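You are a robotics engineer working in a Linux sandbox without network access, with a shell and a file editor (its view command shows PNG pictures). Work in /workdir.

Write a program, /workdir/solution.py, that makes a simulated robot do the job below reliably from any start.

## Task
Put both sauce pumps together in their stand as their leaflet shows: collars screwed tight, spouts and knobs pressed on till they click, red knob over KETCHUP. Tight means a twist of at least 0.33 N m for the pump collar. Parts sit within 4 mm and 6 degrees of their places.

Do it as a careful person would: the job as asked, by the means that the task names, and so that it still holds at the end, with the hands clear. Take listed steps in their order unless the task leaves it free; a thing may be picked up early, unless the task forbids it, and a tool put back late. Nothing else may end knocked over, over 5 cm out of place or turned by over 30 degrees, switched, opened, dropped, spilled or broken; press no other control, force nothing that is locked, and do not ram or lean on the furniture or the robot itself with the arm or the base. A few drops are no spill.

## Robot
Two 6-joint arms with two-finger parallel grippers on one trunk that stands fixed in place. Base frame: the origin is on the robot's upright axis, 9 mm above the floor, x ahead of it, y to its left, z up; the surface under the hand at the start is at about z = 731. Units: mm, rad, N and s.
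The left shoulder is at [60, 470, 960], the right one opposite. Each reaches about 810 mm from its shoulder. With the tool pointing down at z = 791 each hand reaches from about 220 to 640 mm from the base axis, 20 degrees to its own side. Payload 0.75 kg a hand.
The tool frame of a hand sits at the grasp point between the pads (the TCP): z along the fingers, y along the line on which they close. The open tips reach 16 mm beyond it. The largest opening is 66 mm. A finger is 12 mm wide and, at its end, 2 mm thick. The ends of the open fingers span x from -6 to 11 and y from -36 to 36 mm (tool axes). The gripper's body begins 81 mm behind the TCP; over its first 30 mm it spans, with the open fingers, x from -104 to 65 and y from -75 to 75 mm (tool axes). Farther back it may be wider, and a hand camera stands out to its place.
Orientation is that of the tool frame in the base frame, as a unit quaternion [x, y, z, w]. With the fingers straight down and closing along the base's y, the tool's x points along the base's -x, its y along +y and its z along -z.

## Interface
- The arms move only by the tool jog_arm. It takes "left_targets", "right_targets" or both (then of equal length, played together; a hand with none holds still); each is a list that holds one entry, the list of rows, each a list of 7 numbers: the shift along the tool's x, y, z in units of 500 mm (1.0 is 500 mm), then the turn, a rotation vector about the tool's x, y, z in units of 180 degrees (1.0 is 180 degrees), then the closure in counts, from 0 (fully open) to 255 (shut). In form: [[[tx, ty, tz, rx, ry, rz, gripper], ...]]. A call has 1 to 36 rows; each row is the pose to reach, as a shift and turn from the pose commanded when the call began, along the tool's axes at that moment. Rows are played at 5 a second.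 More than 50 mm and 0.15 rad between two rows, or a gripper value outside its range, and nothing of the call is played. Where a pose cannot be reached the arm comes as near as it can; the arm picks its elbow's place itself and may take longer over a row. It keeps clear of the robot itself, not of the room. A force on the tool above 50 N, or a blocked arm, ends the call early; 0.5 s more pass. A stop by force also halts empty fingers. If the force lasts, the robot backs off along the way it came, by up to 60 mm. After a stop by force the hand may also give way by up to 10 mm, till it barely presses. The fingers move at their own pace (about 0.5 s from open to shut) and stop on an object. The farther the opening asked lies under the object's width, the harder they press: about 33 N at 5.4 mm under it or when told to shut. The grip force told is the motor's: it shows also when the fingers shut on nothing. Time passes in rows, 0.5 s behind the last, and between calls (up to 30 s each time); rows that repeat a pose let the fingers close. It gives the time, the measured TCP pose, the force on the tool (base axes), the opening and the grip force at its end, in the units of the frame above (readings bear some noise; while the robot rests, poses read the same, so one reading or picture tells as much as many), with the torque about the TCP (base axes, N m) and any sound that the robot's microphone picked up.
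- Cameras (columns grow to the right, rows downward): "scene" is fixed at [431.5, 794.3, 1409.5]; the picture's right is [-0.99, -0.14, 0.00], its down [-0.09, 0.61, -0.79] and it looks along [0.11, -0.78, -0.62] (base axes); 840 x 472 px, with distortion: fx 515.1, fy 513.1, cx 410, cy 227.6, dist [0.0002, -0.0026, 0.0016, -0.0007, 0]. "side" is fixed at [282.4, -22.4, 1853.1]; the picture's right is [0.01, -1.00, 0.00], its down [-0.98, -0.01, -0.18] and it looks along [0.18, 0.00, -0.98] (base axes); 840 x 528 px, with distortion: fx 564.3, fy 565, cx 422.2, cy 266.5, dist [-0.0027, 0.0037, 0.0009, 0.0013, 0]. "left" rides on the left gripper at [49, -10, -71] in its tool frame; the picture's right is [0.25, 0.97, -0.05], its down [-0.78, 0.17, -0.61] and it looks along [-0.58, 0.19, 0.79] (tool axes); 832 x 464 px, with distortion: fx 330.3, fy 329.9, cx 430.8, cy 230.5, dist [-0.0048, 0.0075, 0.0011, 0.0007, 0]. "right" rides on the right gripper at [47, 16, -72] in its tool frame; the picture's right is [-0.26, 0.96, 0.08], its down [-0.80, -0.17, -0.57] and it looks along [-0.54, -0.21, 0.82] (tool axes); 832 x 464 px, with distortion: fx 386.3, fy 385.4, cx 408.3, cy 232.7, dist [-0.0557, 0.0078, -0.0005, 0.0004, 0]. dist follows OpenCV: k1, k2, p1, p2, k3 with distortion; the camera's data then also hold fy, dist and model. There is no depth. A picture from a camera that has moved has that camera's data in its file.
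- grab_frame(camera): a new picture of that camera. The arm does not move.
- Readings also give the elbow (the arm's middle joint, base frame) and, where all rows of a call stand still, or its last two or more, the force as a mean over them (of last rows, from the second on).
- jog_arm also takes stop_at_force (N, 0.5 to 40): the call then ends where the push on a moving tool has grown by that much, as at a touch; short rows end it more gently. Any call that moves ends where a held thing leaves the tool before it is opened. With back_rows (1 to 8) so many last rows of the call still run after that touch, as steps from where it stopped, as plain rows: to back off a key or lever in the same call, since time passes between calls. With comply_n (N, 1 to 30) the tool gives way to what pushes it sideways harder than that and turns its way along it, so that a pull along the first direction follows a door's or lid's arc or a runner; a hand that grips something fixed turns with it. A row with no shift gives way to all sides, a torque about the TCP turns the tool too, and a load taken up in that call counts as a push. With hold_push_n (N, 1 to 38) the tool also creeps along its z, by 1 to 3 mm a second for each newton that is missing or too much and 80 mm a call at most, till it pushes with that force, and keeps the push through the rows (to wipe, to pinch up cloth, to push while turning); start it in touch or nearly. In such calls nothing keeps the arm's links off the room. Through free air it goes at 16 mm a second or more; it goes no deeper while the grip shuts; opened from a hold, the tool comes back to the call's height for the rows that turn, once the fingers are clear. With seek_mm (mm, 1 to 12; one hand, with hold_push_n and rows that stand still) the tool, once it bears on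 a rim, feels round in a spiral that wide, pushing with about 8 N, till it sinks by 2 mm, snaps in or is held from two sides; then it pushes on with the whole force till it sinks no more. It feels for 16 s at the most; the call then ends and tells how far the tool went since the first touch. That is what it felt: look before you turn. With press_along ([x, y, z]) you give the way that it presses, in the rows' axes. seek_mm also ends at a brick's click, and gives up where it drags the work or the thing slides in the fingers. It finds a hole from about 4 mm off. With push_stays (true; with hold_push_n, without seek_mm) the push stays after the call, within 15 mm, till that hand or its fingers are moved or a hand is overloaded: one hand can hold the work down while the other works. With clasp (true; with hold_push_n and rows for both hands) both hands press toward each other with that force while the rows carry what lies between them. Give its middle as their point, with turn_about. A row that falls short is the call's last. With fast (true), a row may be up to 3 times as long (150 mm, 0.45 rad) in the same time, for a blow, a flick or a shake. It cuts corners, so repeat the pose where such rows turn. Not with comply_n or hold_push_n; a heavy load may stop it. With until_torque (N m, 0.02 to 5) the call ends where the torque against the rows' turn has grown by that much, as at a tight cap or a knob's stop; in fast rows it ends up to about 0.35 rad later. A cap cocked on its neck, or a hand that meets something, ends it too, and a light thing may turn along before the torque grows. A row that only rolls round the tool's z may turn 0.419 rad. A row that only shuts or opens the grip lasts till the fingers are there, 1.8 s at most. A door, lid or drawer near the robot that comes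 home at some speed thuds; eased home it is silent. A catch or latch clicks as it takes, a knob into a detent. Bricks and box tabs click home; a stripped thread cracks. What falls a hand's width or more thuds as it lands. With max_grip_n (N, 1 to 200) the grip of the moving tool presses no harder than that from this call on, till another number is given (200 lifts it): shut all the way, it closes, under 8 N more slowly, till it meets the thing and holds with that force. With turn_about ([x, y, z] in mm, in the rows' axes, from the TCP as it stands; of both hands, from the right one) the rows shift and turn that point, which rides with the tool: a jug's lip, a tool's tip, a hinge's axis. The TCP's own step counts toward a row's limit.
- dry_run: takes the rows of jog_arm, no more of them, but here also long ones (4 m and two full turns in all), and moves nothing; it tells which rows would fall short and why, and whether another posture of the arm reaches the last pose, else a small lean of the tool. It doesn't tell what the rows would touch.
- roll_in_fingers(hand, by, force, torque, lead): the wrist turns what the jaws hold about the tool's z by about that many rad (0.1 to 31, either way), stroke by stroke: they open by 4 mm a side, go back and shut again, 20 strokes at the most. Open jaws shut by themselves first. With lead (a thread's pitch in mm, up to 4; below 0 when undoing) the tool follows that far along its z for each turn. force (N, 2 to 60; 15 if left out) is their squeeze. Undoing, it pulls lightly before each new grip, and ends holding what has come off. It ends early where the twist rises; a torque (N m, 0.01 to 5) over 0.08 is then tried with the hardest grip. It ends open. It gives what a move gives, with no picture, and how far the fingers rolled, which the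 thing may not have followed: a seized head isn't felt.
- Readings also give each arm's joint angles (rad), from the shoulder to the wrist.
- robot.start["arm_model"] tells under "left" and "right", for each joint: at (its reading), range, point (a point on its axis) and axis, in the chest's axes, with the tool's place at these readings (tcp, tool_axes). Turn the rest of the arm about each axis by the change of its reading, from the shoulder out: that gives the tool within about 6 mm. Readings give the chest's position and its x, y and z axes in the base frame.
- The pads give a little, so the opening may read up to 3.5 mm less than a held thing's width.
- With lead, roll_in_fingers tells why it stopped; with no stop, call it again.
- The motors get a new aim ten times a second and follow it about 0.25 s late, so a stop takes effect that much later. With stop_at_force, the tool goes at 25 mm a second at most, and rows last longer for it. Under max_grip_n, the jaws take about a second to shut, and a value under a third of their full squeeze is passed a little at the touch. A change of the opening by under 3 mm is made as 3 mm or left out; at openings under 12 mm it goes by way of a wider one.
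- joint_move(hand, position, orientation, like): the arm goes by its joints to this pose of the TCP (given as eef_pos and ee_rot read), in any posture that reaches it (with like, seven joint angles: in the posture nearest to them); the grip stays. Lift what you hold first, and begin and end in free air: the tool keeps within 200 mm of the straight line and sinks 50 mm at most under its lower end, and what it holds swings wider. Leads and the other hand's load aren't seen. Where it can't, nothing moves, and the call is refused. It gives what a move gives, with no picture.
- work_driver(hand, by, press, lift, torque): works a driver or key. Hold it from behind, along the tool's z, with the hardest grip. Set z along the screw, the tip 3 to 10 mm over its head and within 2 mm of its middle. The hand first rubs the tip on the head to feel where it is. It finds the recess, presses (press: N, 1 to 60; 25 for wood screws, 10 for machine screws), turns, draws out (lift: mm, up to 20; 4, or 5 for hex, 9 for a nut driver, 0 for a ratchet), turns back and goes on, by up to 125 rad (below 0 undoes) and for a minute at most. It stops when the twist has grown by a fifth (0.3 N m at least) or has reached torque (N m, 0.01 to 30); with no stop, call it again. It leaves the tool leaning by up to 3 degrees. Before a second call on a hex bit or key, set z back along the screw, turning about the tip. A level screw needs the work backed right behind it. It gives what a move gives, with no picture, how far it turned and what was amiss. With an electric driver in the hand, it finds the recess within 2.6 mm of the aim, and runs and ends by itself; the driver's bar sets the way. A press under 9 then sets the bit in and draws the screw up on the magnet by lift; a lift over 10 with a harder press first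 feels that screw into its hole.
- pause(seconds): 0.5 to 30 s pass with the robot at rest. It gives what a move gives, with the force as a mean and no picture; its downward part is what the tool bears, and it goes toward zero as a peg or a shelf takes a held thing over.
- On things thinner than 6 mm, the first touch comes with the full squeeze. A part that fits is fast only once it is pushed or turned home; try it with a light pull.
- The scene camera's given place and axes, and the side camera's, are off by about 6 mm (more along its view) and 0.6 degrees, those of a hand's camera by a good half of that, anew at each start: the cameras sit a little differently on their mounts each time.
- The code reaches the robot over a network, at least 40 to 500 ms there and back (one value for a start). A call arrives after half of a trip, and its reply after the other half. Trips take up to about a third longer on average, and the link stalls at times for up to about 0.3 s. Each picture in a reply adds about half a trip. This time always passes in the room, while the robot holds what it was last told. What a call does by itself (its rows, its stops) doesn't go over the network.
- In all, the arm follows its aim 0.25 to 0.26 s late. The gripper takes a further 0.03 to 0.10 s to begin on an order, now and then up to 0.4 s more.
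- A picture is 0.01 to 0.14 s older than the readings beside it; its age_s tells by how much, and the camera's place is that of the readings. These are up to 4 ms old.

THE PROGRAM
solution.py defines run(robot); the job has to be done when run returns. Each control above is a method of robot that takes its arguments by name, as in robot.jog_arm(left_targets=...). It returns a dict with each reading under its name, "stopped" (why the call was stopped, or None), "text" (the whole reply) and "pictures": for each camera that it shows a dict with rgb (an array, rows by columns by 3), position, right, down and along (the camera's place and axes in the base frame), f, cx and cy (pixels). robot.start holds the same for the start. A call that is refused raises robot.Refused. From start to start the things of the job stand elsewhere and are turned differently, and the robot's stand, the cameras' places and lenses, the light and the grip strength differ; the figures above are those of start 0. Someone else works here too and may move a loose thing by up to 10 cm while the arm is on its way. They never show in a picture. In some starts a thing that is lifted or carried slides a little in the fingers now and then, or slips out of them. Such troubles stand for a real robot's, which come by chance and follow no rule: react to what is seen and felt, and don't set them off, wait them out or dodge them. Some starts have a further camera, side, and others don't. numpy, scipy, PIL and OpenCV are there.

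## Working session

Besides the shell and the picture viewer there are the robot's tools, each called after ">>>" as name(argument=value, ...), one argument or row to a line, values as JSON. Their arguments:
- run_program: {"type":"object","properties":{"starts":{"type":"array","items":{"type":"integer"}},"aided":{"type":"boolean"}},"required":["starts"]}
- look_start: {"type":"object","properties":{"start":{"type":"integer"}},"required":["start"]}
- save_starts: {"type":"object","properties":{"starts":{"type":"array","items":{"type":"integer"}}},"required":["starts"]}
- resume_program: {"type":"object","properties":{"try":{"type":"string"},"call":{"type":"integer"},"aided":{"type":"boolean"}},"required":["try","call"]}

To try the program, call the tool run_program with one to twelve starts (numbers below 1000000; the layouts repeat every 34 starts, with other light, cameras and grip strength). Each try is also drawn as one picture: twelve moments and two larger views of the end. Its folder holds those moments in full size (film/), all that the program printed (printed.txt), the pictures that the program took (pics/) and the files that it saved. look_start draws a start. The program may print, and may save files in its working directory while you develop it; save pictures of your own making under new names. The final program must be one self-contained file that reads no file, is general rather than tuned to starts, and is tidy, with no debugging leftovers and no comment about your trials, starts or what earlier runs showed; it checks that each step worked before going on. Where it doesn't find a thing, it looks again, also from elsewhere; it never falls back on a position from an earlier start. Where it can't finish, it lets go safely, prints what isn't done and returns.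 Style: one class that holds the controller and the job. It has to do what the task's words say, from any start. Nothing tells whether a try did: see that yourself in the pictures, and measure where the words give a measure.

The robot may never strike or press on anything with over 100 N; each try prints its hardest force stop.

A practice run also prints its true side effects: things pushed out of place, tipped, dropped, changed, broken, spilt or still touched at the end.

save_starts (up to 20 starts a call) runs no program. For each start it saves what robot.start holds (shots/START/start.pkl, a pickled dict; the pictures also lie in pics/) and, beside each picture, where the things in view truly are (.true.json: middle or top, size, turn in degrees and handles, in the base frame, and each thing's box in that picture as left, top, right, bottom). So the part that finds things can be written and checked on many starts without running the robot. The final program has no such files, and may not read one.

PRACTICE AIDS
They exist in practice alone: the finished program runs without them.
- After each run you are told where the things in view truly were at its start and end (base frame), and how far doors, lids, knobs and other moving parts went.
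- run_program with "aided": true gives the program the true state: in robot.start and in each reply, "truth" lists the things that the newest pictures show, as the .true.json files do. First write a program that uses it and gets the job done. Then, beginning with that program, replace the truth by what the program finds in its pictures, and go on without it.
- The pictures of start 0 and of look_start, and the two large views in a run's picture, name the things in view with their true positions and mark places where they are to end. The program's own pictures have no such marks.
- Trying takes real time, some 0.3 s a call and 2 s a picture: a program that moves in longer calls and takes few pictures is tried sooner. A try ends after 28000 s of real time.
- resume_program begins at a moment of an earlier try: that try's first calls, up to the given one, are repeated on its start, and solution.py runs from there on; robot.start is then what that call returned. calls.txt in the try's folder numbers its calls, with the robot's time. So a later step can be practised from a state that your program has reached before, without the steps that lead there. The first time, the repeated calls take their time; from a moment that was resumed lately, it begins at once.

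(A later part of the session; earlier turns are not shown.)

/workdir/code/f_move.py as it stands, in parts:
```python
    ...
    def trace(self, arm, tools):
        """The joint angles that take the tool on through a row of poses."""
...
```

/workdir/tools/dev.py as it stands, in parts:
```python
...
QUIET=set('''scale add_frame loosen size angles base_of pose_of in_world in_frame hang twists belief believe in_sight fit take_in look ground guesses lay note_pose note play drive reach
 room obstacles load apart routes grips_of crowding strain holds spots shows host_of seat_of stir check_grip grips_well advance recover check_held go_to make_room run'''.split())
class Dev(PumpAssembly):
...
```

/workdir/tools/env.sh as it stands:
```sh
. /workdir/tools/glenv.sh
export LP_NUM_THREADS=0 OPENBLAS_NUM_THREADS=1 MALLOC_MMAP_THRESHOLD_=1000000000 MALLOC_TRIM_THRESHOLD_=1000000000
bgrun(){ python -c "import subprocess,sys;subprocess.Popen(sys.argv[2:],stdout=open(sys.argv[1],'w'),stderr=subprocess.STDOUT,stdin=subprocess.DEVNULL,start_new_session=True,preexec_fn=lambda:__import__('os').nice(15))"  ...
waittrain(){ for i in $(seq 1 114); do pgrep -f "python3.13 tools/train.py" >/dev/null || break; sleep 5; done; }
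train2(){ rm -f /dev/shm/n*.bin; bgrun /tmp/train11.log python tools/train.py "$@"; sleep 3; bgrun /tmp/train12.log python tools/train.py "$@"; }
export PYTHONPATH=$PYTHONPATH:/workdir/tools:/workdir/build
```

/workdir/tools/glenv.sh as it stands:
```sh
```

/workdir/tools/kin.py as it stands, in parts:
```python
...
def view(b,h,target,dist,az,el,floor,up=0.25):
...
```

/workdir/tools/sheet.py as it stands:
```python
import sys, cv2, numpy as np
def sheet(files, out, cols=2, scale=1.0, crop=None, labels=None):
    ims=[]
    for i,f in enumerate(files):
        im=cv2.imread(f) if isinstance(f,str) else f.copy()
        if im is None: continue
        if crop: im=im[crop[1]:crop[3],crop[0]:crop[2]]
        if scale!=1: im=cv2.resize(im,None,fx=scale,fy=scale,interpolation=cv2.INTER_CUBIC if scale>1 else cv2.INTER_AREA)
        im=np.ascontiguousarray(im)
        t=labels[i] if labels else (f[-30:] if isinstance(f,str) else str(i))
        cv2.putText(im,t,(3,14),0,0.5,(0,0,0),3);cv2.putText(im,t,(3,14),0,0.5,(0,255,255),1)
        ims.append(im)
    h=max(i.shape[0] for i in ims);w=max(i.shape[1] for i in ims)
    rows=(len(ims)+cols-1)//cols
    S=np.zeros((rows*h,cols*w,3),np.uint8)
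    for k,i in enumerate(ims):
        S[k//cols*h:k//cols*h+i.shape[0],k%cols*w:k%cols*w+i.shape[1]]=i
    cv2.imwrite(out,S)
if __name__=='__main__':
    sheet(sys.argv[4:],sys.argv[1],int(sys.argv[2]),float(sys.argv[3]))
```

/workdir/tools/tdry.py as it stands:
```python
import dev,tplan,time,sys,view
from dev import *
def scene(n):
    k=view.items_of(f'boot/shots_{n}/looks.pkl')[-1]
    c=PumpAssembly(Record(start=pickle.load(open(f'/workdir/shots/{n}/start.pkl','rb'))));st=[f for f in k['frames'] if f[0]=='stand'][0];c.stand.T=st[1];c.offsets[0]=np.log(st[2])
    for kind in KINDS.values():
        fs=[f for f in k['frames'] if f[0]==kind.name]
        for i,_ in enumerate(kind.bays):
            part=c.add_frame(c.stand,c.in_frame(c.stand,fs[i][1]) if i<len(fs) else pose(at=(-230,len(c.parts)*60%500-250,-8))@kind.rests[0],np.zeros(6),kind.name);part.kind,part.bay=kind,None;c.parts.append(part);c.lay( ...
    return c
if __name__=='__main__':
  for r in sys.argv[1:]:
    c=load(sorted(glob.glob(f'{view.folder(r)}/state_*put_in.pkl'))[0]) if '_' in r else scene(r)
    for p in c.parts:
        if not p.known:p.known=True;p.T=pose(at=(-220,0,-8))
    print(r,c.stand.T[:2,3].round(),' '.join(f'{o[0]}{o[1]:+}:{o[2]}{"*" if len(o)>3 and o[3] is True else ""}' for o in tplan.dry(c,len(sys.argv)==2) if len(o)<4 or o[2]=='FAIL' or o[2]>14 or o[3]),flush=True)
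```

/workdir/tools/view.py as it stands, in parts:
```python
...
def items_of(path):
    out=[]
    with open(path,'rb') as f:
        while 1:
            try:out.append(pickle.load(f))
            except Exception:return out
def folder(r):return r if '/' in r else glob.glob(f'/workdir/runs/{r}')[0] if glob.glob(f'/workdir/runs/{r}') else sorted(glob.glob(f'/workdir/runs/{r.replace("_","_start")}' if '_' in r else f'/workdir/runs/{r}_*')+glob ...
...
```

```bash
cd /workdir && sed -i "s/^ room obstacles load/ trace room obstacles load/" tools/dev.py; for s in 20 4; do ls -l --time-style=+%T runs/016_start$s/state_*{put_in,screw,end}.pkl | awk '{n=split($7,a,"/"); printf "%s %s | ", $6, substr(a[n],7,9)}'; echo; done; ls -l --time-style=+%T runs/016_start*/{trace.txt,film.png,code.py.txt} | awk '{print $6,$7}'; grep -h "  -> (False,-\|!!" runs/016_start20/trace.txt | cut -c1-150
```

```text
13:07:02 0018_put_ | 13:08:01 0044_put_ | 13:08:58 0068_put_ | 13:10:09 0107_put_ | 13:11:07 0143_put_ | 13:13:10 0211_put_ | 13:14:16 0241_put_ | 13:15:33 0277_put_ | 13:16:26 0303_put_ | 13:17:22 0337_put_ | 13:18:13 0367_put_ | 13:19:22 0397_put_ | 13:20:19 0428_put_ | 13:21:47 0457_put_ | 13:23:03 0484_put_ | 13:26:50 0539_scre | 13:40:33 0645_end. | 
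13:07:02 0018_put_ | 13:08:47 0056_put_ | 13:09:58 0081_put_ | 13:11:03 0114_put_ | 13:12:10 0141_put_ | 13:14:05 0188_put_ | 13:15:13 0213_put_ | 13:16:38 0242_put_ | 13:17:47 0267_put_ | 13:18:47 0298_put_ | 13:19:44 0322_put_ | 13:22:36 0385_put_ | 13:24:04 0424_put_ | 13:25:44 0452_put_ | 13:27:29 0490_put_ | 13:31:10 0533_scre | 14:01:13 0707_put_ | 14:02:52 0738_scre | 14:22:51 0937_put_ | 14:38:01 1082_end. | 
13:06:19 runs/016_start18/code.py.txt
00:00:00 runs/016_start18/film.png
13:13:18 runs/016_start18/trace.txt
13:06:18 runs/016_start20/code.py.txt
00:00:00 runs/016_start20/film.png
13:40:33 runs/016_start20/trace.txt
13:06:16 runs/016_start29/code.py.txt
00:00:00 runs/016_start29/film.png
13:41:01 runs/016_start29/trace.txt
13:06:13 runs/016_start4/code.py.txt
00:00:00 runs/016_start4/film.png
14:38:01 runs/016_start4/trace.txt
 547  748.7    -> (False,-59.85,0.10,[ -9.5 -10.5   3.2])
 556  764.7    -> (False,-60.36,0.10,[-10.8 -10.6   3.1])
 562  777.8    -> (False,-59.84,0.13,[-3.4 -4.3  3.3])
 568  790.5    -> (False,-59.59,0.14,[-6.  -7.5  3.7])
 574  803.6    -> (False,-59.81,0.14,[ -8.3 -10.1   2.3])
 580  816.8    -> (False,-59.43,0.13,[-8.2 -8.4  3.4])
 586  830.2    -> (False,-59.59,0.10,[-7.5 -9.2  3.3])
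 593  845.2    -> (False,-60.03,0.14,[-7.8 -9.7  3.4])
 602  862.4    -> (False,-59.81,0.10,[-9.6 -9.6  3.4])
 609  877.2    -> (False,-59.78,0.10,[-9.3 -9.6  3.6])
 615  891.0    -> (False,-59.82,0.10,[-10.5 -10.2   3.7])
 621  904.7    -> (False,-60.01,0.11,[-8.5 -8.8  3. ])
 627  917.8    -> (False,-59.86,0.01,[5.4 5.9 6.8])
 633  931.5    -> (False,-59.69,0.09,[0.9 1.3 4.1])
 639  944.4    -> (False,-59.72,0.11,[-1.6 -4.1  2.8])
 645  956.0    !! stopped in row 14 (right hand): the torque grew by the amount asked; the commanded pose is now the measured one
```

```bash
cd /workdir && . tools/env.sh && cat > tools/truth.py <<'E'
"""python tools/truth.py RUN name[,name] [from to]: changes of the true poses"""
import sys,view,numpy as np
d=view.folder(sys.argv[1]);names=sys.argv[2].split(',');a,b=map(int,(sys.argv[3:]+[0,9999][len(sys.argv[3:]):]));last={}
for n,name,k,r in view.items_of(d+'/calls.pkl'):
    for t in r.get('truth') or []:
        if any(x in t['name'] for x in names):
            key=t.get('id',t['name']);v=np.r_[t['middle'],t.get('turn',t.get('turned',0))];seen=last.setdefault(key,[])
            if not any(np.abs(v-w)[:3].max()<.45 and abs(v[3]-w[3])<3 for w in seen[-3:]):
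                seen.append(v)
                if a<=n<=b:print(n,t['name'].split()[-1],*v,*t.get('size',[]) if len(sys.argv)>5 else '',end=' | ')
E
python - <<'E'
import view
for n,name,k,r in view.items_of('runs/016_start20/calls.pkl'):
    if n==644 or n==645:print(r['text'][:900])
    if n==550:print(r['truth'][:3])
E
```

```text
[{'name': 'drip pan', 'centre': [491.0, -77.0, 763.0], 'size': [193.0, 51.0, 14.0], 'yaw': -95.0, 'tilt': 0, 'foot_top_z': [756.0, 770.0]}, {'name': 'drip grate', 'centre': [491.0, -78.0, 768.0], 'size': [183.0, 42.0, 15.0], 'yaw': 85.0, 'tilt': 0, 'foot_top_z': [760.0, 775.0]}, {'name': 'pump barrel', 'centre': [603.0, -31.0, 827.0], 'size': [34.0, 34.0, 92.0], 'yaw': -154.0, 'tilt': 0, 'foot_top_z': [781.0, 873.0]}]
time: 952.4
left_eef_pos: [353.0, 445.6, 1087.9]
left_ee_rot: [0.056, 0.982, 0.0, 0.181]
left_contact_force: [3.3, -1.1, 2.0]
left_mean force: [3.87, -0.73, 1.83]
left_moment: [0.05, -0.07, -0.03]
left_gripper_width: 64.0
left_grasp_force: 0.0
left_joint angles: [0.091, -0.449, 0.0, 1.958, -0.014, 1.271, -0.023]
left_elbow: [-15.9, 477.0, 1255.9]
right_eef_pos: [599.7, -36.9, 875.7]
right_ee_rot: [-0.51, 0.786, 0.181, 0.299]
right_contact_force: [15.0, 8.4, 0.6]
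right_mean force: [11.51, 7.25, -0.58]
right_moment: [-0.14, 0.2, 0.07]
right_gripper_width: 44.8
right_grasp_force: 32.1
right_joint angles: [0.579, 0.97, 0.0, 0.78, 0.483, 0.812, -0.805]
right_elbow: [295.1, -316.1, 1079.9]
right joints allow a turn about the tool's z of: [3.84, -2.269]
chest position: [0.2, 0.1, 960.0]
chest axes: [[1.0, 0.0, 0.0], [0.0, 1.0, 0.0], [0.0, 0.0, 1.0]]
time: 956.0
left_eef_pos: [353.2, 444.9, 1088.0]
left_ee_rot: [0.056, 0.982, -0.001, 0.182]
left_contact_force: [1.9, -2.2, 1.1]
left_moment: [0.02, 0.09, 0.06]
left_gripper_width: 64.0
left_grasp_force: 0.1
left_joint angles: [0.091, -0.449, 0.0, 1.958, -0.01, 1.269, -0.023]
left_elbow: [-15.9, 477.0, 1255.9]
right_eef_pos: [599.3, -31.7, 874.6]
right_ee_rot: [-0.179, 0.919, 0.063, 0.345]
right_contact_force: [7.1, 7.6, 1.3]
right_moment: [-0.31, 0.12, -0.08]
right_gripper_width: 44.8
right_grasp_force: 32.5
right_joint angles: [0.752, 0.944, 0.0, 0.836, -0.379, 0.717, 0.571]
right_elbow: [262.9, -280.0, 1088.1]
right joints allow a turn about the tool's z of: [2.443, -3.491]
chest position: [0.1, 0.1, 960.0]
chest axes: [[1.0, 0.0, 0.0001], [0.0, 1.0, 0.0], [-0.0001, 0.0, 1.0]]
stopped in row 14 (right hand): the torque grew by the amount asked; the commanded pose is now the measured o
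```

```bash
cd /workdir && . tools/env.sh && cat > tools/truth.py <<'E'
"""python tools/truth.py RUN name[,name] [from to]: changes of the true poses"""
import sys,view,numpy as np
d=view.folder(sys.argv[1]);names=sys.argv[2].split(',');a,b=map(int,(sys.argv[3:]+[0,9999][len(sys.argv[3:]):]));last={}
for n,name,k,r in view.items_of(d+'/calls.pkl'):
    now={}
    for t in r.get('truth') or []:
        if any(x in t['name'] for x in names):
            v=np.r_[t['centre'],t['yaw'],t['tilt']].astype(int);seen=last.get(t['name'],[]);same=[w for w in seen if np.abs(v-w)[:2].max()<2 and v[2]==w[2] and np.abs(v-w)[3:].max()<3];now.setdefault(t['name'],[]).append(same[0] if same else v)
            if not same and a<=n<=b:print(n,t['name'].split()[-1][:4]*(len(names)>1),*v[:3],f'y{v[3]} t{v[4]}',end=' | ')
    for x,v in now.items():last[x]=(v+last.get(x,[]))[:2]
print()
E
python tools/truth.py 016_20 collar 480; python tools/truth.py 016_20 lid,plunger,barrel 430; echo; python tools/truth.py 016_4 collar,lid,plunger 440 800;  echo; python tools/truth.py 016_29 collar,plunger 380
```

```text
492  522 94 796 y67 t1 | 495  603 -31 948 y38 t0 | 499  604 -32 912 y38 t1 | 500  604 -31 910 y38 t1 | 501  604 -31 911 y38 t1 | 502  606 -31 913 y38 t1 | 505  605 -31 911 y38 t1 | 506  606 -33 917 y38 t1 | 509  605 -31 910 y38 t1 | 512  605 -32 914 y38 t1 | 515  605 -31 902 y38 t1 | 516  604 -30 890 y38 t1 | 517  603 -30 888 y38 t0 | 522  605 -32 891 y38 t1 | 523  604 -31 889 y38 t1 | 524  605 -31 890 y38 t1 | 525  603 -31 888 y38 t1 | 529  604 -31 890 y38 t1 | 532  603 -31 880 y38 t1 | 533  605 -31 876 y38 t1 | 536  604 -32 871 y38 t0 | 546  604 -32 872 y38 t0 | 547  604 -32 871 y-22 t0 | 556  604 -33 871 y-82 t0 | 562  604 -33 870 y-142 t0 | 568  604 -34 870 y159 t0 | 574  603 -34 869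 y99 t0 | 580  602 -34 869 y40 t0 | 586  601 -35 868 y-19 t0 | 593  601 -35 868 y-79 t0 | 602  601 -35 867 y-138 t0 | 609  601 -35 867 y163 t0 | 615  602 -35 866 y103 t0 | 621  602 -35 866 y44 t0 | 627  602 -34 865 y-15 t0 | 633  602 -34 865 y-74 t0 | 635  600 -36 865 y-71 t0 | 639  600 -36 864 y-130 t0 | 645  603 -32 864 y-173 t0 | 
436 plun 433 42 818 y56 t0 | 438 plun 603 -36 926 y72 t1 | 439 plun 603 -36 924 y72 t1 | 442 plun 602 -33 911 y72 t1 | 446 plun 602 -33 905 y72 t0 | 447 barr 603 -32 834 y-152 t1 | 447 plun 602 -33 912 y72 t1 | 450 barr 603 -32 827 y-153 t0 | 450 plun 603 -32 903 y72 t0 | 451 plun 605 -31 893 y72 t1 | 452 plun 604 -31 892 y72 t1 | 465 plun 446 -440 817 y-152 t0 | 467 plun 590 -140 923 y-91 t1 | 471 plun 591 -139 914 y-91 t2 | 473 plun 592 -140 912 y-91 t2 | 477 plun 593 -139 905 y-91 t2 | 478 barr 595 -138 827 y-125 t0 | 478 plun 595 -138 897 y-90 t0 | 478 lid 576 -137 851 y-95 t0 | 505 barr 605 -31 827 y-152 t0 | 517 barr 603 -31 827 y-153 t0 | 556 barr 604 -32 827 y-156 t0 | 556 plun 604 -32 892 y68 t1 | 562 lid 587 -31 851 y-98 t0 | 568 plun 604 -34 892 y67 t1 | 573 barr 604 -34 827 y-157 t0 | 580 barr 602 -34 827 y-157 t0 | 580 lid 585 -32 851 y-98 t0 | 585 plun 602 -35 892 y69 t1 | 586 plun 593 -139 897 y-90 t1 | 592 barr 600 -35 827 y-154 t0 | 592 lid 583 -33 851 y-95 t0 | 593 barr 593 -139 827 y-125 t0 | 602 barr 602 -35 827 y-157 t0 | 602 plun 592 -140 897 y-90 t4 | 614 lid 585 -32 851 y-96 t0 | 615 plun 603 -35 892 y66 t1 | 620 plun 601 -35 892 y66 t1 | 626 barr 600 -35 827 y-157 t0 | 626 lid 583 -34 851 y-96 t0 | 627 barr 602 -34 827 y-158 t0 | 627 plun 602 -34 891 y66 t1 | 627 lid 585 -32 851 y-96 t0 | 628 plun 602 -34 892 y66 t1 | 635 barr 600 -36 827 y-156 t0 | 635 plun 600 -36 892 y68 t1 | 635 lid 583 -34 851 y-95 t0 | 635 barr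 595 -139 827 y-126 t0 | 635 plun 594 -141 897 y-92 t4 | 639 barr 593 -139 827 y-125 t0 | 639 plun 592 -141 897 y-90 t4 | 645 barr 604 -32 827 y-158 t0 | 645 plun 604 -33 891 y66 t1 | 645 lid 586 -30 851 y-97 t0 | 

440 plun 580 7 908 y-73 t1 | 441 plun 582 7 911 y-73 t0 | 442 plun 581 7 910 y-73 t1 | 445 plun 581 8 899 y-73 t0 | 446 plun 583 10 893 y-73 t1 | 446 lid 565 9 849 y-91 t0 | 460 plun 402 52 814 y-151 t1 | 462 plun 580 -96 922 y180 t0 | 466 plun 579 -95 908 y180 t2 | 467 plun 579 -95 907 y180 t2 | 468 plun 580 -95 910 y180 t2 | 472 plun 579 -93 908 y180 t3 | 473 plun 580 -93 910 y-180 t3 | 474 plun 581 -92 911 y-180 t3 | 475 plun 580 -96 909 y-180 t3 | 478 plun 580 -96 910 y180 t3 | 479 plun 581 -93 912 y-180 t3 | 480 plun 580 -93 910 y-180 t3 | 483 plun 581 -94 902 y-180 t3 | 484 plun 583 -92 894 y-180 t2 | 485 plun 583 -92 893 y-180 t2 | 498 coll 392 -73 794 y145 t0 | 500 coll 583 11 945 y126 t1 | 504 coll 586 8 919 y126 t1 | 506 plun 583 8 893 y-73 t3 | 507 coll 586 6 918 y126 t1 | 510 plun 583 8 892 y-73 t4 | 513 coll 584 8 901 y125 t0 | 514 coll 583 8 889 y126 t0 | 515 coll 583 9 888 y126 t1 | 516 coll 583 9 887 y126 t1 | 517 coll 582 7 887 y126 t0 | 523 coll 581 8 877 y125 t0 | 524 plun 582 6 892 y-73 t4 | 524 coll 582 7 871 y125 t0 | 525 lid 565 7 849 y-91 t0 | 539 plun 582 6 893 y-73 t4 | 539 lid 564 8 850 y-91 t0 | 539 coll 582 8 872 y125 t0 | 540 coll 582 6 871 y41 t1 | 541 plun 582 5 892 y-74 t4 | 541 lid 564 7 849 y-92 t0 | 545 plun 581 7 893 y-74 t4 | 545 lid 563 9 850 y-91 t0 | 545 coll 580 8 871 y42 t0 | 546 plun 581 5 892 y-75 t4 | 546 coll 581 7 870 y-42 t0 | 547 lid 564 8 849 y-93 t0 | 551 lid 563 8 850 y-92 t0 | 552 coll 581 7 869 y-126 t0 | 553 plun 580 7 892 y-76 t4 | 553 lid 563 8 849 y-93 t0 | 558 coll 580 7 869 y151 t0 | 564 lid 563 9 850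 y-93 t0 | 565 lid 562 9 849 y-94 t0 | 565 coll 580 8 868 y67 t0 | 571 coll 579 8 867 y-17 t0 | 577 coll 579 8 867 y-100 t0 | 583 coll 579 8 866 y176 t0 | 589 coll 580 8 865 y92 t0 | 596 coll 580 8 865 y8 t0 | 602 coll 579 8 864 y-75 t0 | 611 coll 579 8 863 y-159 t0 | 619 plun 578 8 892 y-78 t4 | 620 coll 579 8 863 y118 t0 | 621 lid 560 10 849 y-92 t0 | 621 coll 577 9 863 y119 t0 | 626 plun 578 7 893 y-78 t4 | 626 lid 560 10 850 y-92 t0 | 627 plun 577 9 892 y-77 t4 | 627 lid 560 11 849 y-91 t0 | 627 coll 577 10 862 y35 t0 | 632 lid 560 10 850 y-91 t0 | 633 plun 568 3 893 y-102 t4 | 633 lid 553 12 850 y-117 t1 | 633 plun 535 -91 893 y159 t2 | 633 lid 516 -85 849 y-112 t0 | 633 coll 568 4 863 y-10 t1 | 634 plun 569 3 892 y-101 t4 | 634 lid 553 12 849 y-115 t0 | 634 coll 569 4 862 y-8 t0 | 638 plun 567 7 893 y-98 t4 | 638 lid 551 15 850 y-112 t0 | 638 coll 567 8 862 y-6 t0 | 639 plun 571 27 898 y-152 t4 | 639 lid 568 44 855 y-166 t0 | 639 plun 513 -84 893 y154 t2 | 639 lid 495 -76 849 y-118 t0 | 639 coll 572 28 867 y-60 t0 | 640 plun 573 28 898 y-152 t2 | 640 lid 569 45 855 y-166 t3 | 640 coll 573 28 867 y-60 t3 | 641 plun 551 17 898 y-136 t4 | 641 lid 544 34 855 y-151 t0 | 641 coll 552 19 868 y-44 t0 | 645 plun 550 8 898 y-137 t4 | 645 lid 543 24 855 y-152 t0 | 645 coll 552 9 868 y-45 t0 | 646 plun 569 31 898 y138 t4 | 646 lid 584 39 855 y124 t0 | 646 coll 570 30 867 y-129 t0 | 647 plun 580 36 896 y137 t10 | 647 lid 589 41 851 y123 t9 | 647 coll 577 33 866 y-131 t9 | 648 plun 550 14 898 y177 t4 | 648 lid 557 31 855 y163 t0 | 648 coll 552 14 868 y-90 t0 | 654 plun 551 10 898 y178 t4 | 654 lid 557 26 855 y164 t0 | 654 coll 552 10 868 y-90 t0 | 655 plun 570 36 898 y94 t4 | 655 lid 587 31 855 y80 t1 | 655 coll 570 34 867 y-174 t1 | 656 plun 576 34 898 y93 t4 | 656 lid 592 29 855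 y79 t1 | 656 coll 576 32 867 y-174 t1 | 657 plun 560 19 899 y152 t6 | 657 lid 569 30 854 y138 t6 | 657 coll 558 18 868 y-115 t6 | 659 plun 564 20 898 y156 t6 | 659 lid 571 31 853 y141 t7 | 659 coll 562 18 868 y-112 t7 | 662 plun 566 13 900 y158 t6 | 662 lid 572 25 856 y143 t7 | 662 coll 563 12 870 y-110 t7 | 663 plun 577 23 902 y73 t5 | 663 lid 590 17 858 y59 t6 | 663 coll 576 25 872 y166 t6 | 664 plun 588 28 896 y79 t13 | 664 lid 596 17 851 y64 t10 | 664 coll 583 25 866 y170 t10 | 665 plun 568 25 898 y99 t9 | 665 lid 581 21 854 y84 t6 | 665 coll 565 23 868 y-169 t6 | 667 plun 570 25 898 y99 t11 | 667 lid 581 20 853 y85 t9 | 667 coll 566 22 868 y-169 t9 | 668 plun 570 17 899 y99 t10 | 668 lid 581 13 854 y84 t9 | 668 coll 566 15 869 y-169 t9 | 669 plun 580 25 898 y16 t5 | 669 lid 578 7 855 y1 t1 | 669 coll 578 24 867 y108 t1 | 670 plun 583 24 897 y16 t9 | 670 lid 579 7 854 y1 t5 | 670 coll 579 24 867 y108 t5 | 671 plun 579 22 897 y55 t13 | 671 lid 582 8 853 y40 t10 | 671 coll 574 21 867 y146 t10 | 676 plun 580 20 897 y56 t13 | 676 lid 583 6 853 y42 t10 | 676 coll 574 19 867 y147 t10 | 677 plun 582 12 897 y59 t14 | 677 lid 585 -1 852 y44 t11 | 677 coll 576 11 867 y150 t11 | 678 plun 576 10 898 y-26 t5 | 678 lid 563 -1 855 y-40 t2 | 678 plun 511 -85 893 y154 t2 | 678 lid 493 -77 849 y-118 t0 | 678 coll 574 12 868 y67 t2 | 680 plun 575 5 897 y-18 t8 | 680 lid 563 -5 854 y-33 t5 | 680 coll 573 8 867 y74 t5 | 682 plun 574 9 898 y-18 t4 | 682 lid 563 -5 855 y-33 t1 | 682 coll 572 9 868 y74 t1 | 683 plun 573 11 898 y-17 t5 | 683 lid 562 -2 855 y-32 t1 | 683 coll 571 12 868 y75 t1 | 684 plun 572 12 898 y-101 t4 | 684 lid 557 21 855 y-115 t1 | 684 coll 573 14 868 y-9 t1 | 685 plun 576 13 897 y-101 t2 | 685 coll 574 14 867 y-9 t3 | 686 plun 577 15 896 y-100 t4 | 686 lid 557 22 855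 y-114 t6 | 686 coll 574 15 866 y-8 t6 | 690 plun 579 24 897 y176 t2 | 690 lid 585 40 854 y162 t2 | 690 coll 580 23 867 y-92 t2 | 691 plun 576 23 897 y173 t3 | 691 lid 582 38 854 y159 t3 | 691 coll 577 22 867 y-95 t3 | 692 plun 582 25 896 y174 t7 | 692 lid 583 38 852 y159 t9 | 692 coll 579 23 866 y-93 t9 | 694 plun 583 23 896 y174 t7 | 694 lid 585 36 852 y159 t9 | 694 coll 580 21 866 y-94 t9 | 695 plun 583 18 896 y172 t7 | 695 lid 585 31 852 y157 t9 | 695 coll 580 16 866 y-96 t9 | 696 plun 581 18 897 y86 t7 | 696 lid 594 10 853 y72 t4 | 696 coll 579 16 867 y178 t4 | 697 plun 579 18 897 y89 t8 | 697 lid 591 11 853 y74 t5 | 697 coll 576 16 867 y-179 t5 | 698 plun 583 17 896 y91 t11 | 698 lid 594 10 851 y77 t9 | 698 coll 579 15 866 y-177 t9 | 703 plun 577 12 898 y6 t6 | 703 lid 572 -4 855 y-9 t2 | 703 coll 574 12 867 y98 t2 | 704 plun 578 10 898 y6 t7 | 704 lid 572 -5 854 y-9 t4 | 704 coll 575 12 868 y98 t4 | 705 plun 580 8 897 y7 t11 | 705 lid 572 -5 854 y-8 t8 | 705 coll 576 10 867 y98 t8 | 736 plun 509 -86 893 y154 t2 | 746 plun 584 10 897 y7 t11 | 746 lid 576 -3 854 y-8 t7 | 746 plun 534 -47 894 y141 t64 | 746 lid 497 -64 867 y-119 t26 | 746 coll 580 13 868 y99 t7 | 747 plun 536 -45 893 y138 t67 | 747 lid 497 -63 869 y-119 t30 | 748 lid 577 -4 853 y-7 t9 | 748 plun 525 -46 892 y151 t65 | 748 lid 495 -67 862 y-119 t19 | 748 coll 580 12 867 y99 t9 | 749 plun 490 -74 888 y-121 t39 | 749 lid 491 -74 849 y-120 t0 | 754 plun 511 -58 888 y175 t46 | 754 lid 493 -71 850 y-120 t1 | 755 plun 513 -56 889 y175 t48 | 755 lid 494 -71 852 y-120 t4 | 757 plun 586 9 897 y8 t13 | 757 plun 491 -76 888 y-113 t40 | 757 lid 493 -75 849 y-119 t0 | 761 plun 516 -53 890 y176 t55 | 761 lid 496 -71 854 y-119 t7 | 762 plun 516 -54 889 y175 t54 | 762 lid 496 -71 853 y-119 t5 | 763 plun 516 -55 888 y175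 t53 | 763 lid 496 -71 852 y-119 t4 | 764 plun 490 -75 888 y-120 t42 | 764 lid 492 -76 849 y-118 t0 | 768 plun 512 -59 888 y174 t49 | 768 lid 493 -73 850 y-119 t1 | 769 plun 514 -56 888 y174 t50 | 769 lid 494 -71 851 y-120 t2 | 771 plun 486 -84 888 y-122 t43 | 771 lid 490 -75 849 y-118 t0 | 778 plun 510 -61 888 y147 t46 | 779 plun 512 -60 887 y146 t48 | 781 plun 488 -73 888 y-149 t43 | 786 plun 509 -60 888 y148 t47 | 786 lid 490 -73 849 y-118 t0 | 787 plun 512 -57 888 y149 t50 | 787 lid 491 -72 850 y-119 t1 | 789 plun 492 -68 888 y-164 t44 | 789 lid 490 -74 849 y-119 t0 | 794 plun 512 -52 888 y155 t55 | 794 lid 493 -70 853 y-119 t5 | 794 coll 581 13 867 y102 t9 | 795 lid 578 -3 853 y-4 t8 | 795 plun 513 -54 887 y152 t53 | 795 lid 493 -71 850 y-119 t2 | 797 plun 587 8 896 y11 t15 | 797 lid 578 -3 853 y-4 t11 | 797 plun 491 -72 888 y-160 t42 | 797 lid 489 -75 849 y-118 t0 | 

380 plun 420 -269 814 y56 t1 | 383 plun 562 33 917 y70 t0 | 387 plun 565 30 905 y69 t1 | 388 plun 564 31 904 y70 t1 | 391 plun 565 33 898 y70 t2 | 392 plun 496 328 779 y48 t0 | 392 plun 567 35 898 y69 t3 | 394 plun 567 35 897 y69 t3 | 395 plun 496 328 780 y48 t0 | 395 plun 566 34 893 y69 t3 | 405 plun 495 328 812 y48 t0 | 408 plun 556 135 917 y42 t0 | 412 plun 558 134 907 y42 t1 | 413 plun 558 134 903 y42 t0 | 414 plun 555 133 903 y42 t1 | 415 plun 557 133 906 y42 t1 | 418 plun 557 133 898 y42 t1 | 419 plun 559 132 893 y42 t1 | 436 plun 569 42 893 y70 t13 | 440 plun 570 40 892 y70 t13 | 443 plun 570 40 891 y70 t14 | 446 plun 570 40 890 y70 t15 | 449 plun 571 40 885 y69 t18 | 459 plun 570 39 884 y69 t18 | 469 plun 571 39 883 y68 t19 | 470 plun 570 39 881 y68 t19 | 474 plun 573 39 880 y67 t22 | 483 plun 574 37 880 y64 t23 | 484 plun 571 35 882 y63 t14 | 490 plun 571 36 881 y64 t17 | 493 plun 570 36 880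 y66 t17 | 494 plun 570 36 881 y65 t16 | 499 plun 571 34 880 y65 t16 | 500 plun 570 35 881 y66 t14 | 503 plun 571 34 880 y66 t15 | 517 coll 374 109 792 y21 t0 | 520 coll 568 34 941 y-33 t0 | 524 coll 568 30 905 y-33 t1 | 525 coll 565 32 905 y-33 t1 | 527 coll 566 30 905 y-33 t1 | 530 plun 571 33 879 y66 t15 | 530 coll 568 28 905 y-33 t2 | 534 plun 572 32 878 y66 t17 | 534 coll 570 28 904 y-33 t2 | 535 plun 570 33 879 y67 t14 | 536 coll 566 31 906 y-33 t1 | 539 plun 571 32 878 y66 t16 | 539 coll 568 28 904 y-33 t1 | 540 coll 568 28 924 y-33 t1 | 542 coll 317 4 782 y-108 t1 | 544 coll 318 4 750 y-107 t1 | 545 coll 317 5 748 y-107 t0 | 554 coll 318 5 783 y-107 t0 | 556 coll 565 32 940 y-47 t1 | 560 plun 574 31 877 y65 t21 | 560 coll 571 28 921 y-47 t3 | 561 coll 571 28 920 y-47 t3 | 563 plun 571 30 879 y64 t14 | 563 coll 565 28 905 y-47 t1 | 564 coll 565 30 906 y-47 t0 | 567 plun 572 30 877 y64 t17 | 567 coll 568 28 903 y-47 t2 | 568 plun 571 31 878 y65 t15 | 570 coll 565 29 905 y-47 t1 | 571 coll 566 29 909 y-47 t1 | 574 plun 570 31 879 y65 t13 | 574 coll 564 29 906 y-47 t1 | 575 coll 564 30 905 y-47 t0 | 576 plun 571 31 878 y65 t15 | 576 coll 566 29 906 y-47 t1 | 577 plun 570 31 879 y65 t14 | 580 plun 571 30 877 y65 t17 | 580 coll 568 28 902 y-47 t2 | 581 plun 570 31 878 y65 t15 | 581 coll 565 30 908 y-47 t1 | 582 coll 566 30 906 y-47 t1 | 583 coll 565 30 904 y-47 t1 | 587 plun 572 30 877 y65 t17 | 587 coll 568 28 902 y-47 t2 | 588 coll 568 28 918 y-47 t1 | 589 coll 568 28 919 y-47 t1 | 590 coll 317 3 782 y-121 t1 | 592 coll 319 6 750 y-121 t0 | 593 coll 318 6 748 y-121 t0 | 601 coll 319 5 749 y-121 t0 | 602 coll 318 5 784 y-122 t0 | 604 coll 568 32 941 y-60 t1 | 608 plun 570 30 878 y65 t14 | 608 coll 565 29 904 y-60 t0 | 612 plun 571 29 877 y64 t17 | 612 coll 568 28 902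 y-60 t2 | 613 plun 570 30 878 y64 t14 | 613 coll 564 30 903 y-60 t0 | 614 coll 563 30 904 y-60 t0 | 619 plun 571 29 877 y64 t16 | 619 coll 566 28 902 y-60 t1 | 620 coll 565 29 907 y-60 t1 | 621 coll 565 30 905 y-60 t1 | 622 plun 569 30 878 y65 t13 | 622 coll 563 30 904 y-60 t0 | 625 plun 571 30 876 y66 t17 | 625 coll 567 28 902 y-60 t1 | 
```

```bash
cd /workdir
. tools/env.sh; python - <<'E'
import view,numpy as np
for n,name,k,r in view.items_of('runs/016_start4/calls.pkl'):
    if 588<=n<=648 and name=='jog_arm' and (n>625 or 'until_torque' in k):print(n,'T' if 'until_torque' in k else ' ',len(k['left_targets'][0]),r['left_contact_force'],r['left_moment'],r['left_gripper_width'],r['left_grasp_force'],np.round(r['left_joint angles'][4:],2),[l for l in r['text'].split('\n') if not l.startswith(('left','right','time','chest'))])
E
grep -h '!!' runs/016_start*/trace.txt | cut -c1-150; cat runs/016_start4/printed.txt | head -3; ls runs/016_start4 | grep -v state
```

```text
589 T 27 [-11.0, 5.9, 5.2] [0.05, 0.06, 0.13] 45.1 32.3 [ 0.78  1.02 -1.19] []
596 T 27 [-10.4, 6.4, 4.2] [-0.27, 0.17, 0.05] 45.4 33.1 [ 0.78  1.01 -1.19] []
602 T 27 [-10.5, 5.3, 4.8] [0.1, 0.04, 0.13] 44.8 33.1 [ 0.8   1.01 -1.2 ] []
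611 T 27 [-10.6, 6.0, 4.0] [-0.21, -0.03, 0.09] 44.0 32.8 [ 0.78  1.04 -1.18] []
620 T 27 [-11.8, 7.9, 4.6] [-0.13, -0.06, 0.11] 44.6 32.8 [ 0.78  1.01 -1.2 ] []
626   2 [12.0, -13.7, -0.2] [0.16, 0.07, 0.02] 45.4 33.1 [-0.83  1.01  1.23] []
627 T 27 [-11.5, 5.9, 3.2] [-0.06, -0.08, 0.17] 45.4 32.9 [ 0.8   1.   -1.22] []
628   2 [4.1, -2.0, -0.6] [0.04, 0.09, 0.0] 57.2 0.0 [ 0.8   1.   -1.22] []
629   19 [-8.2, 11.3, 1.0] [0.02, -0.1, -0.09] 57.2 0.0 [-0.82  1.02  1.22] []
631   3 [12.4, -13.7, -2.5] [0.07, 0.07, 0.03] 57.2 0.1 [-0.83  1.01  1.22] []
632   2 [7.7, -9.0, -0.5] [0.04, -0.04, -0.04] 45.1 32.6 [-0.83  1.01  1.23] []
633 T 27 [-0.1, -6.0, 1.4] [-0.07, 0.17, 1.18] 43.7 28.2 [ 0.81  0.98 -1.18] []
634   2 [3.6, -2.4, -0.6] [0.01, 0.07, 0.0] 56.7 0.0 [ 0.81  0.98 -1.19] []
635   19 [0.7, 0.1, 2.3] [0.01, -0.01, -0.06] 56.7 0.1 [-0.79  1.09  1.15] []
637   4 [3.7, -6.5, -3.5] [0.07, 0.12, 0.03] 56.7 0.0 [-0.84  1.01  1.24] []
638   2 [9.8, -11.4, 0.2] [0.09, 0.0, -0.12] 42.9 32.3 [-0.84  1.01  1.24] []
639 T 27 [-10.5, 5.2, 7.2] [-0.06, -0.1, 0.07] 39.7 30.0 [ 0.81  0.99 -1.24] []
640   2 [3.0, -1.8, 1.1] [0.05, 0.1, -0.05] 56.7 0.1 [ 0.81  0.99 -1.24] []
641   19 [-9.0, 11.6, 1.2] [0.01, 0.03, -0.11] 56.7 0.1 [-0.84  1.02  1.22] []
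643   3 [10.9, -13.1, -2.5] [0.15, -0.01, 0.03] 56.7 0.1 [-0.83  1.01  1.23] []
644   2 [-6.7, 9.7, 1.5] [0.08, 0.0, -0.02] 56.7 0.4 [-0.83  1.02  1.24] []
645   2 [-6.3, 10.7, 2.0] [-0.03, 0.07, 0.03] 38.6 32.8 [-0.83  1.02  1.24] []
646 T 27 [-10.6, 5.1, 5.0] [-0.11, 0.07, 0.13] 38.6 32.3 [ 0.8   1.   -1.21] []
647   2 [4.9, -2.2, -0.1] [0.03, 0.09, -0.05] 56.7 0.0 [ 0.81  1.   -1.21] []
648   20 [-8.5, 12.4, 1.0] [0.02, -0.09, -0.07] 56.7 0.1 [-0.8   1.04  1.19] []
 144  214.3      !! stopped in row 5 (left hand): the held thing left the tool; the commanded pose is now the measured one
 645  956.0    !! stopped in row 14 (right hand): the torque grew by the amount asked; the commanded pose is now the measured one
 277  464.1      !! None heard: thud
 311  522.7      !! None heard: thud
 735 1519.1      !! None heard: thud
1001 2285.4      !! stopped in row 6 (right hand): the force on the tool passed its limit at 55 N (the readings are from after the stop); the commande
1030 2339.1      !! stopped in row 9 (right hand): the force on the tool passed its limit at 53 N (the readings are from after the stop); the commande
1059 2394.5      !! stopped in row 8 (right hand): the force on the tool passed its limit at 58 N (the readings are from after the stop); the commande
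lid: the way to the lid is blocked
spring: the spring does not go in
knob: the knob does not go in
calls.pkl
calls.txt
code.py.txt
film
film.png
looks.pkl
pics
printed.txt
solution.py
trace.txt
```

```bash
cd /workdir && cat >> tools/env.sh <<'E'
tr_(){ awk -v a=$2 -v b=$3 '$1>=a && $1<=b' $(python -c "import view;print(view.folder('$1'))")/trace.txt | grep -v " trace \|  -> (\[" | sed -E 's/ +/ /g;s/\[ /[/g;s/^ ([0-9]+) [0-9.]+/\1/;s/ \([0-9.]+s\)//;s/ left / L /;s/ right / R /' | cut -c1-${4:-150}; }
E
. tools/env.sh; tr_ 016_29 383 398; tr_ 016_29 428 441; echo; tr_ 016_18 141 150;  tr_ 016_18 206 218
```

```text
383 travel R [559.4 29.1 944.4] t51 a65 err [-0.9 1.8 0.3] 
383 watch L [562.3 31.5 865.9] arr(3, 6) 30
384 travel L [494.6 114.1 931.4] t27 a-56 err [-0.7 -0.5 0.1] 
386 look R L stand 0.65 pan23:0.57 plu33:0.25 plu34:0.40 held [560.8 32.7 881.3] tilt 1.0 yaw 65.2
387 glide R [560.3 27.1 932.1] t51 a65 err [1.6 -1.1 0.3] [-0. 0.1 -0.3] F [0.9 0.8 2.2] Mz 0.03 w 9.9
388 glide R [560.3 27.1 932.1] t51 a65 err [0.3 -0.6 -0.5] [0.1 0.3 -0.2] F [3.2 2.6 -1.8] Mz -0.05 w 9.9
390 look R L stand 0.62 pan23:0.48 lid27:0.59 plu33:0.14 plu34:0.38 held [562.3 30.5 869. ] tilt 0.5 yaw 65.2
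390 find plunger#33 0.00 [495.7 328.2 744.8] tilt 0.0 yaw -7.2 
391 glide R [560.2 27.2 922.8] t51 a65 err [1.1 1.5 2.4] [0.3 -0.1 -0.1] F [3.6 2.7 4.7] Mz 0.08 w 9.9
392 glide R [560.2 27.2 904.3] t51 a65 err [3.1 2.6 19.9] [2. -0.9 -0.6] F [1.2 1.7 12.8] Mz 0.1 w 9.9
392 -> False
394 look R L stand 0.50 pan23:0.52 lid27:0.56 lid28:0.04 bar29:0.15 plu33:0.29 plu34:0.33 held [566.2 36.2 862.1] tilt 2.4 yaw 64.6
394 let_go R barrel#29
395 open_to R 27.99 -> 27.9
396 glide R [554.4 12.8 958.8] t54 a65 err [0.4 -0.1 -0.4] [0.1 0.2 0. ] F [8.4 7.3 -1.9] Mz -0.1 w 27.9
398 look R L stand 0.59 pan23:0.43 lid27:0.58 lid28:0.51 bar29:0.38 plu33:0.10 plu34:0.47
398 find plunger#33 0.00 [495.7 328.2 744.8] tilt 0.0 yaw 174.9 
398 -> [1.2 0.3 0.1 -0.3 0.8 -0.6]
398 put_in plunger 1
398 choose plunger 1 -> plunger#33 
398 plan plunger#33 [555.7 132.8 841.7] t180 a-19 4 -> {cost=0.66 arm=left grip=36 spot=None} 
398 pick L plunger#33 36
428 look L stand 0.58 col36:0.91 kno40:0.35
429 glide L [449.7 -91.8 782.8] t40 a-51 err [-0.3 1.9 -2.6] [0.3 0.1 -0.2] F [-6.6 8.6 4.1] Mz 0.03 w 62.1
430 glide L [449.7 -91.8 782.8] t40 a-51 err [-0.2 1.1 -2.5] [0.2 0.2 0. ] F [-2.6 4.4 0.2] Mz 0.06 w 62.1
431 look L stand 0.72 col36:0.92 kno40:0.49
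432 glide L [453.1 -95.8 767.8] t40 a-51 err [0. -0.3 -1.6] [0.2 -0. 0. ] F [-6.5 10.4 2. ] Mz -0.08 w 62.1
433 open_to L 0.00 -> 44.7
434 glide L [453.1 -95.8 802.8] t40 a-51 err [-1.1 0.4 -2.9] [0. 0. -0.2] F [5.2 -10.1 -3.8] Mz 0.02 w 44.7
435 look L stand 0.69 col36:0.72 held [454.3 -97.7 778.4] tilt 0.1 yaw -50.9
435 insert L -1
435 carry L arr(1, 4, 4) 77
436 travel L [563.8 35.5 948.6] t40 a-25 err [1.6 0.5 -0.3] 
436 watch R [564.9 33. 909.6] arr(3, 6) 30
437 travel R [479.1 -92.9 978.1] t27 a60 err [-0.5 0.9 0.1] 
439 look L R stand 0.73 bar29:0.56 plu33:0.27 plu34:0.14 col36:0.77 held [567.2 34.2 926.5] tilt 0.5 yaw -25.3
440 glide L [562.4 34.1 913.3] t40 a-24 err [4.4 0.4 12.5] [-0.8 -1.4 -0.1] F [2.1 -0.3 6.6] Mz -0.04 w 44.7
440 -> False

141 glide L [615.4 316.9 810.3] t30 a68 err [-0.3 2.3 -1.8] [0.4 0.2 0.6] F [-1.2 0.7 -4. ] Mz 0.01 w 34.6
142 look L stand 0.43 lid27:0.45 spo31:0.44 plu33:0.00 held [622.3 304. 780. ] tilt 0.3 yaw 113.2
142 find plunger#33 0.00 [528. 290.6 746.3] tilt 0.1 yaw -125.2 
142 insert L 1
142 carry L arr(1, 4, 4) 20
142 park right
143 travel R [358.8 -439.9 1094.8] t23 a6 err [1.1 0.6 2. ] 
144 !! stopped in row 5 (left hand): the held thing L the tool; the commanded pose is now the measured one
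144 xx travel RuntimeError('the L arm was stopped: stopped in row 5 (left hand): the held thing left the tool; the commanded pose is now the measured 
144 xx carry RuntimeError('the L arm was stopped: stopped in row 5 (left hand): the held thing left the tool; the commanded pose is now the measured o
144 xx insert RuntimeError('the L arm was stopped: stopped in row 5 (left hand): the held thing left the tool; the commanded pose is now the measured 
144 let_go L stand
145 open_to L 53.87 -> 54.1
146 glide L [624.7 281.8 941.6] t29 a48 err [1.6 1.7 14.4] [-0.5 -1.6 0.4] F [-0.4 0.3 -4.4] Mz 0.07 w 54.1
146 seek lid#27
148 look scene side stand 0.58 pan23:0.23 gra24:0.49 jar25:0.10 jar26:0.29 spo31:0.57 spo32:0.40 plu34:0.47 spr38:0.41
148 watch L [640.3 270.9 746.3] rise=65 nearest=300
150 get_in_step L [534.2 292.7 941.3] t1 a167 err [-0.9 0. 0.2] 
150 travel L [534.2 292.7 941.3] t1 a167 err [-0.1 -2.3 13.6] 
206 look R stand 0.72 lid28:0.65
207 glide R [685.4 -335.4 775.9] t30 a13 err [3.5 0.3 2.8] [-0.1 -0.2 0.2] F [-9.1 -2.8 3.2] Mz 0.03 w 54.1
207 -> False
207 xx pick RuntimeError('the way to the lid is blocked')
208 glide R [680. -337.2 812.5] t30 a13 err [3.3 2. 1.9] [0.2 -0.4 0.2] F [9. 2.8 -3.1] Mz -0.04 w 54.1
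208 choose lid -1 -> lid#28 
208 plan lid#28 [576.9 -74.4 838.1] t180 a75 16 -> {cost=2.28 arm=right grip=58 spot=None} 
208 pick R lid#28 58
209 travel R [677.7 -337.1 821.7] t30 a13 err [3.6 0.9 2.3] 
210 look R stand 0.82 lid28:0.76
211 glide R [681. -336.4 791.3] t30 a13 err [3.6 1.1 2.8] [0.4 -0.3 0.1] F [-8.6 -1.6 2.9] Mz -0.07 w 54.1
211 -> False
211 xx pick RuntimeError('the way to the lid is blocked')
211 choose lid -1 -> lid#28 
211 plan lid#28 [576.9 -74.4 838.1] t180 a75 18 -> {cost=2.28 arm=right grip=58 spot=None} 
211 pick R lid#28 58
212 travel R [676.5 -337.2 822.1] t30 a13 err [2.8 0.9 2.8] 
213 look R stand 0.76 lid28:0.67
214 glide R [681.1 -336.1 791.3] t30 a14 err [2.7 1. 2.7] [-0. -0.3 0.1] F [-9.1 -0.4 2.2] Mz -0.04 w 54.1
215 glide R [681.1 -336.1 791.3] t30 a14 err [2.4 0.6 3. ] [-0. -0.4 0. ] F [11.2 2.4 -4.1] Mz 0.04 w 54.1
216 glide R [681.1 -336.1 791.3] t30 a14 err [1.4 0.5 2.3] [-0. -0.1 -0.1] F [1.9 0.2 -0.8] Mz 0.02 w 54.1
217 look R stand 0.68 lid28:0.62
218 glide R [685.4 -335.3 775.9] t30 a13 err [2.5 -0.5 4.5] [-0.2 -0.3 0.1] F [-9.6 -1.9 2.5] Mz 0.08 w 54.1
218 -> False
218 xx pick RuntimeError('the way to the lid is blocked')
218 xx put_in RuntimeError('a lid could not be put in')
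218 Traceback (most recent call last):
```

```bash
cd /workdir && . tools/env.sh; python - <<'E'
import view,re,collections
for s in(18,29,4,20):
  seen=collections.defaultdict(list)
  for n,name,k,r in view.items_of(f'runs/016_start{s}/calls.pkl'):
    for l in r['text'].split('\n'):
        if name!='grab_frame' and not l.startswith(('left_','right_','time','chest','left joints','right joints')):seen[re.sub(r'[\d.]+','#',l)[:230]].append(n)
  for l,v in seen.items():print(s,l,v[:12])
E
tr_ 016_18 0 200 | grep "travel R" | sed 's/.*err//' | tr '\n' ' '
```

```text
18 stopped in row # (left hand): the held thing left the tool; the commanded pose is now the measured one [144]
29 heard: thud [277, 311]
4 heard: thud [735]
4 stops so far: #, the hardest at # N [1001, 1002, 1003, 1004, 1007, 1008, 1009, 1012, 1013, 1016, 1017, 1018]
4 stopped in row # (right hand): the force on the tool passed its limit at # N (the readings are from after the stop); the commanded pose is now the measured one [1001, 1030, 1059]
20 stopped in row # (right hand): the torque grew by the amount asked; the commanded pose is now the measured one [645]
 [0.6 -1. 1.7]   [0.8 -1. -0.6]   [2.3 1. -0.8]   [-2.1 -0.5 0. ]   [0.5 0.3 -0.2]   [-0.5 0.4 -0.1]   [-3.2 -0.1 -0.9]   [-0.3 -1.1 -0.8]   [-0.9 0.1 2.1]   [-1.6 1.3 -1.7]   [1.1 0.6 2. ]  144 xx travel RuntimeError('the L arm was stopped: stopped in row 5 (left hand): the held thing left the tool; the commanded pose is now the measured   [2. 1.1 0.2]   [3.7 0.3 2.2]   [2.7 0.9 2.2]   [3.9 1. 3.5]   [3.2 0.1 3.3]   [4. 1.2 2.9]  
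```

```bash
cd /workdir && . tools/env.sh; python tools/view.py 016_29 389-390,393-394,397-398,438-439 zoom=563,33,890 r=65 px=330 mode=ol cols=4
```

```text
(no output)
```

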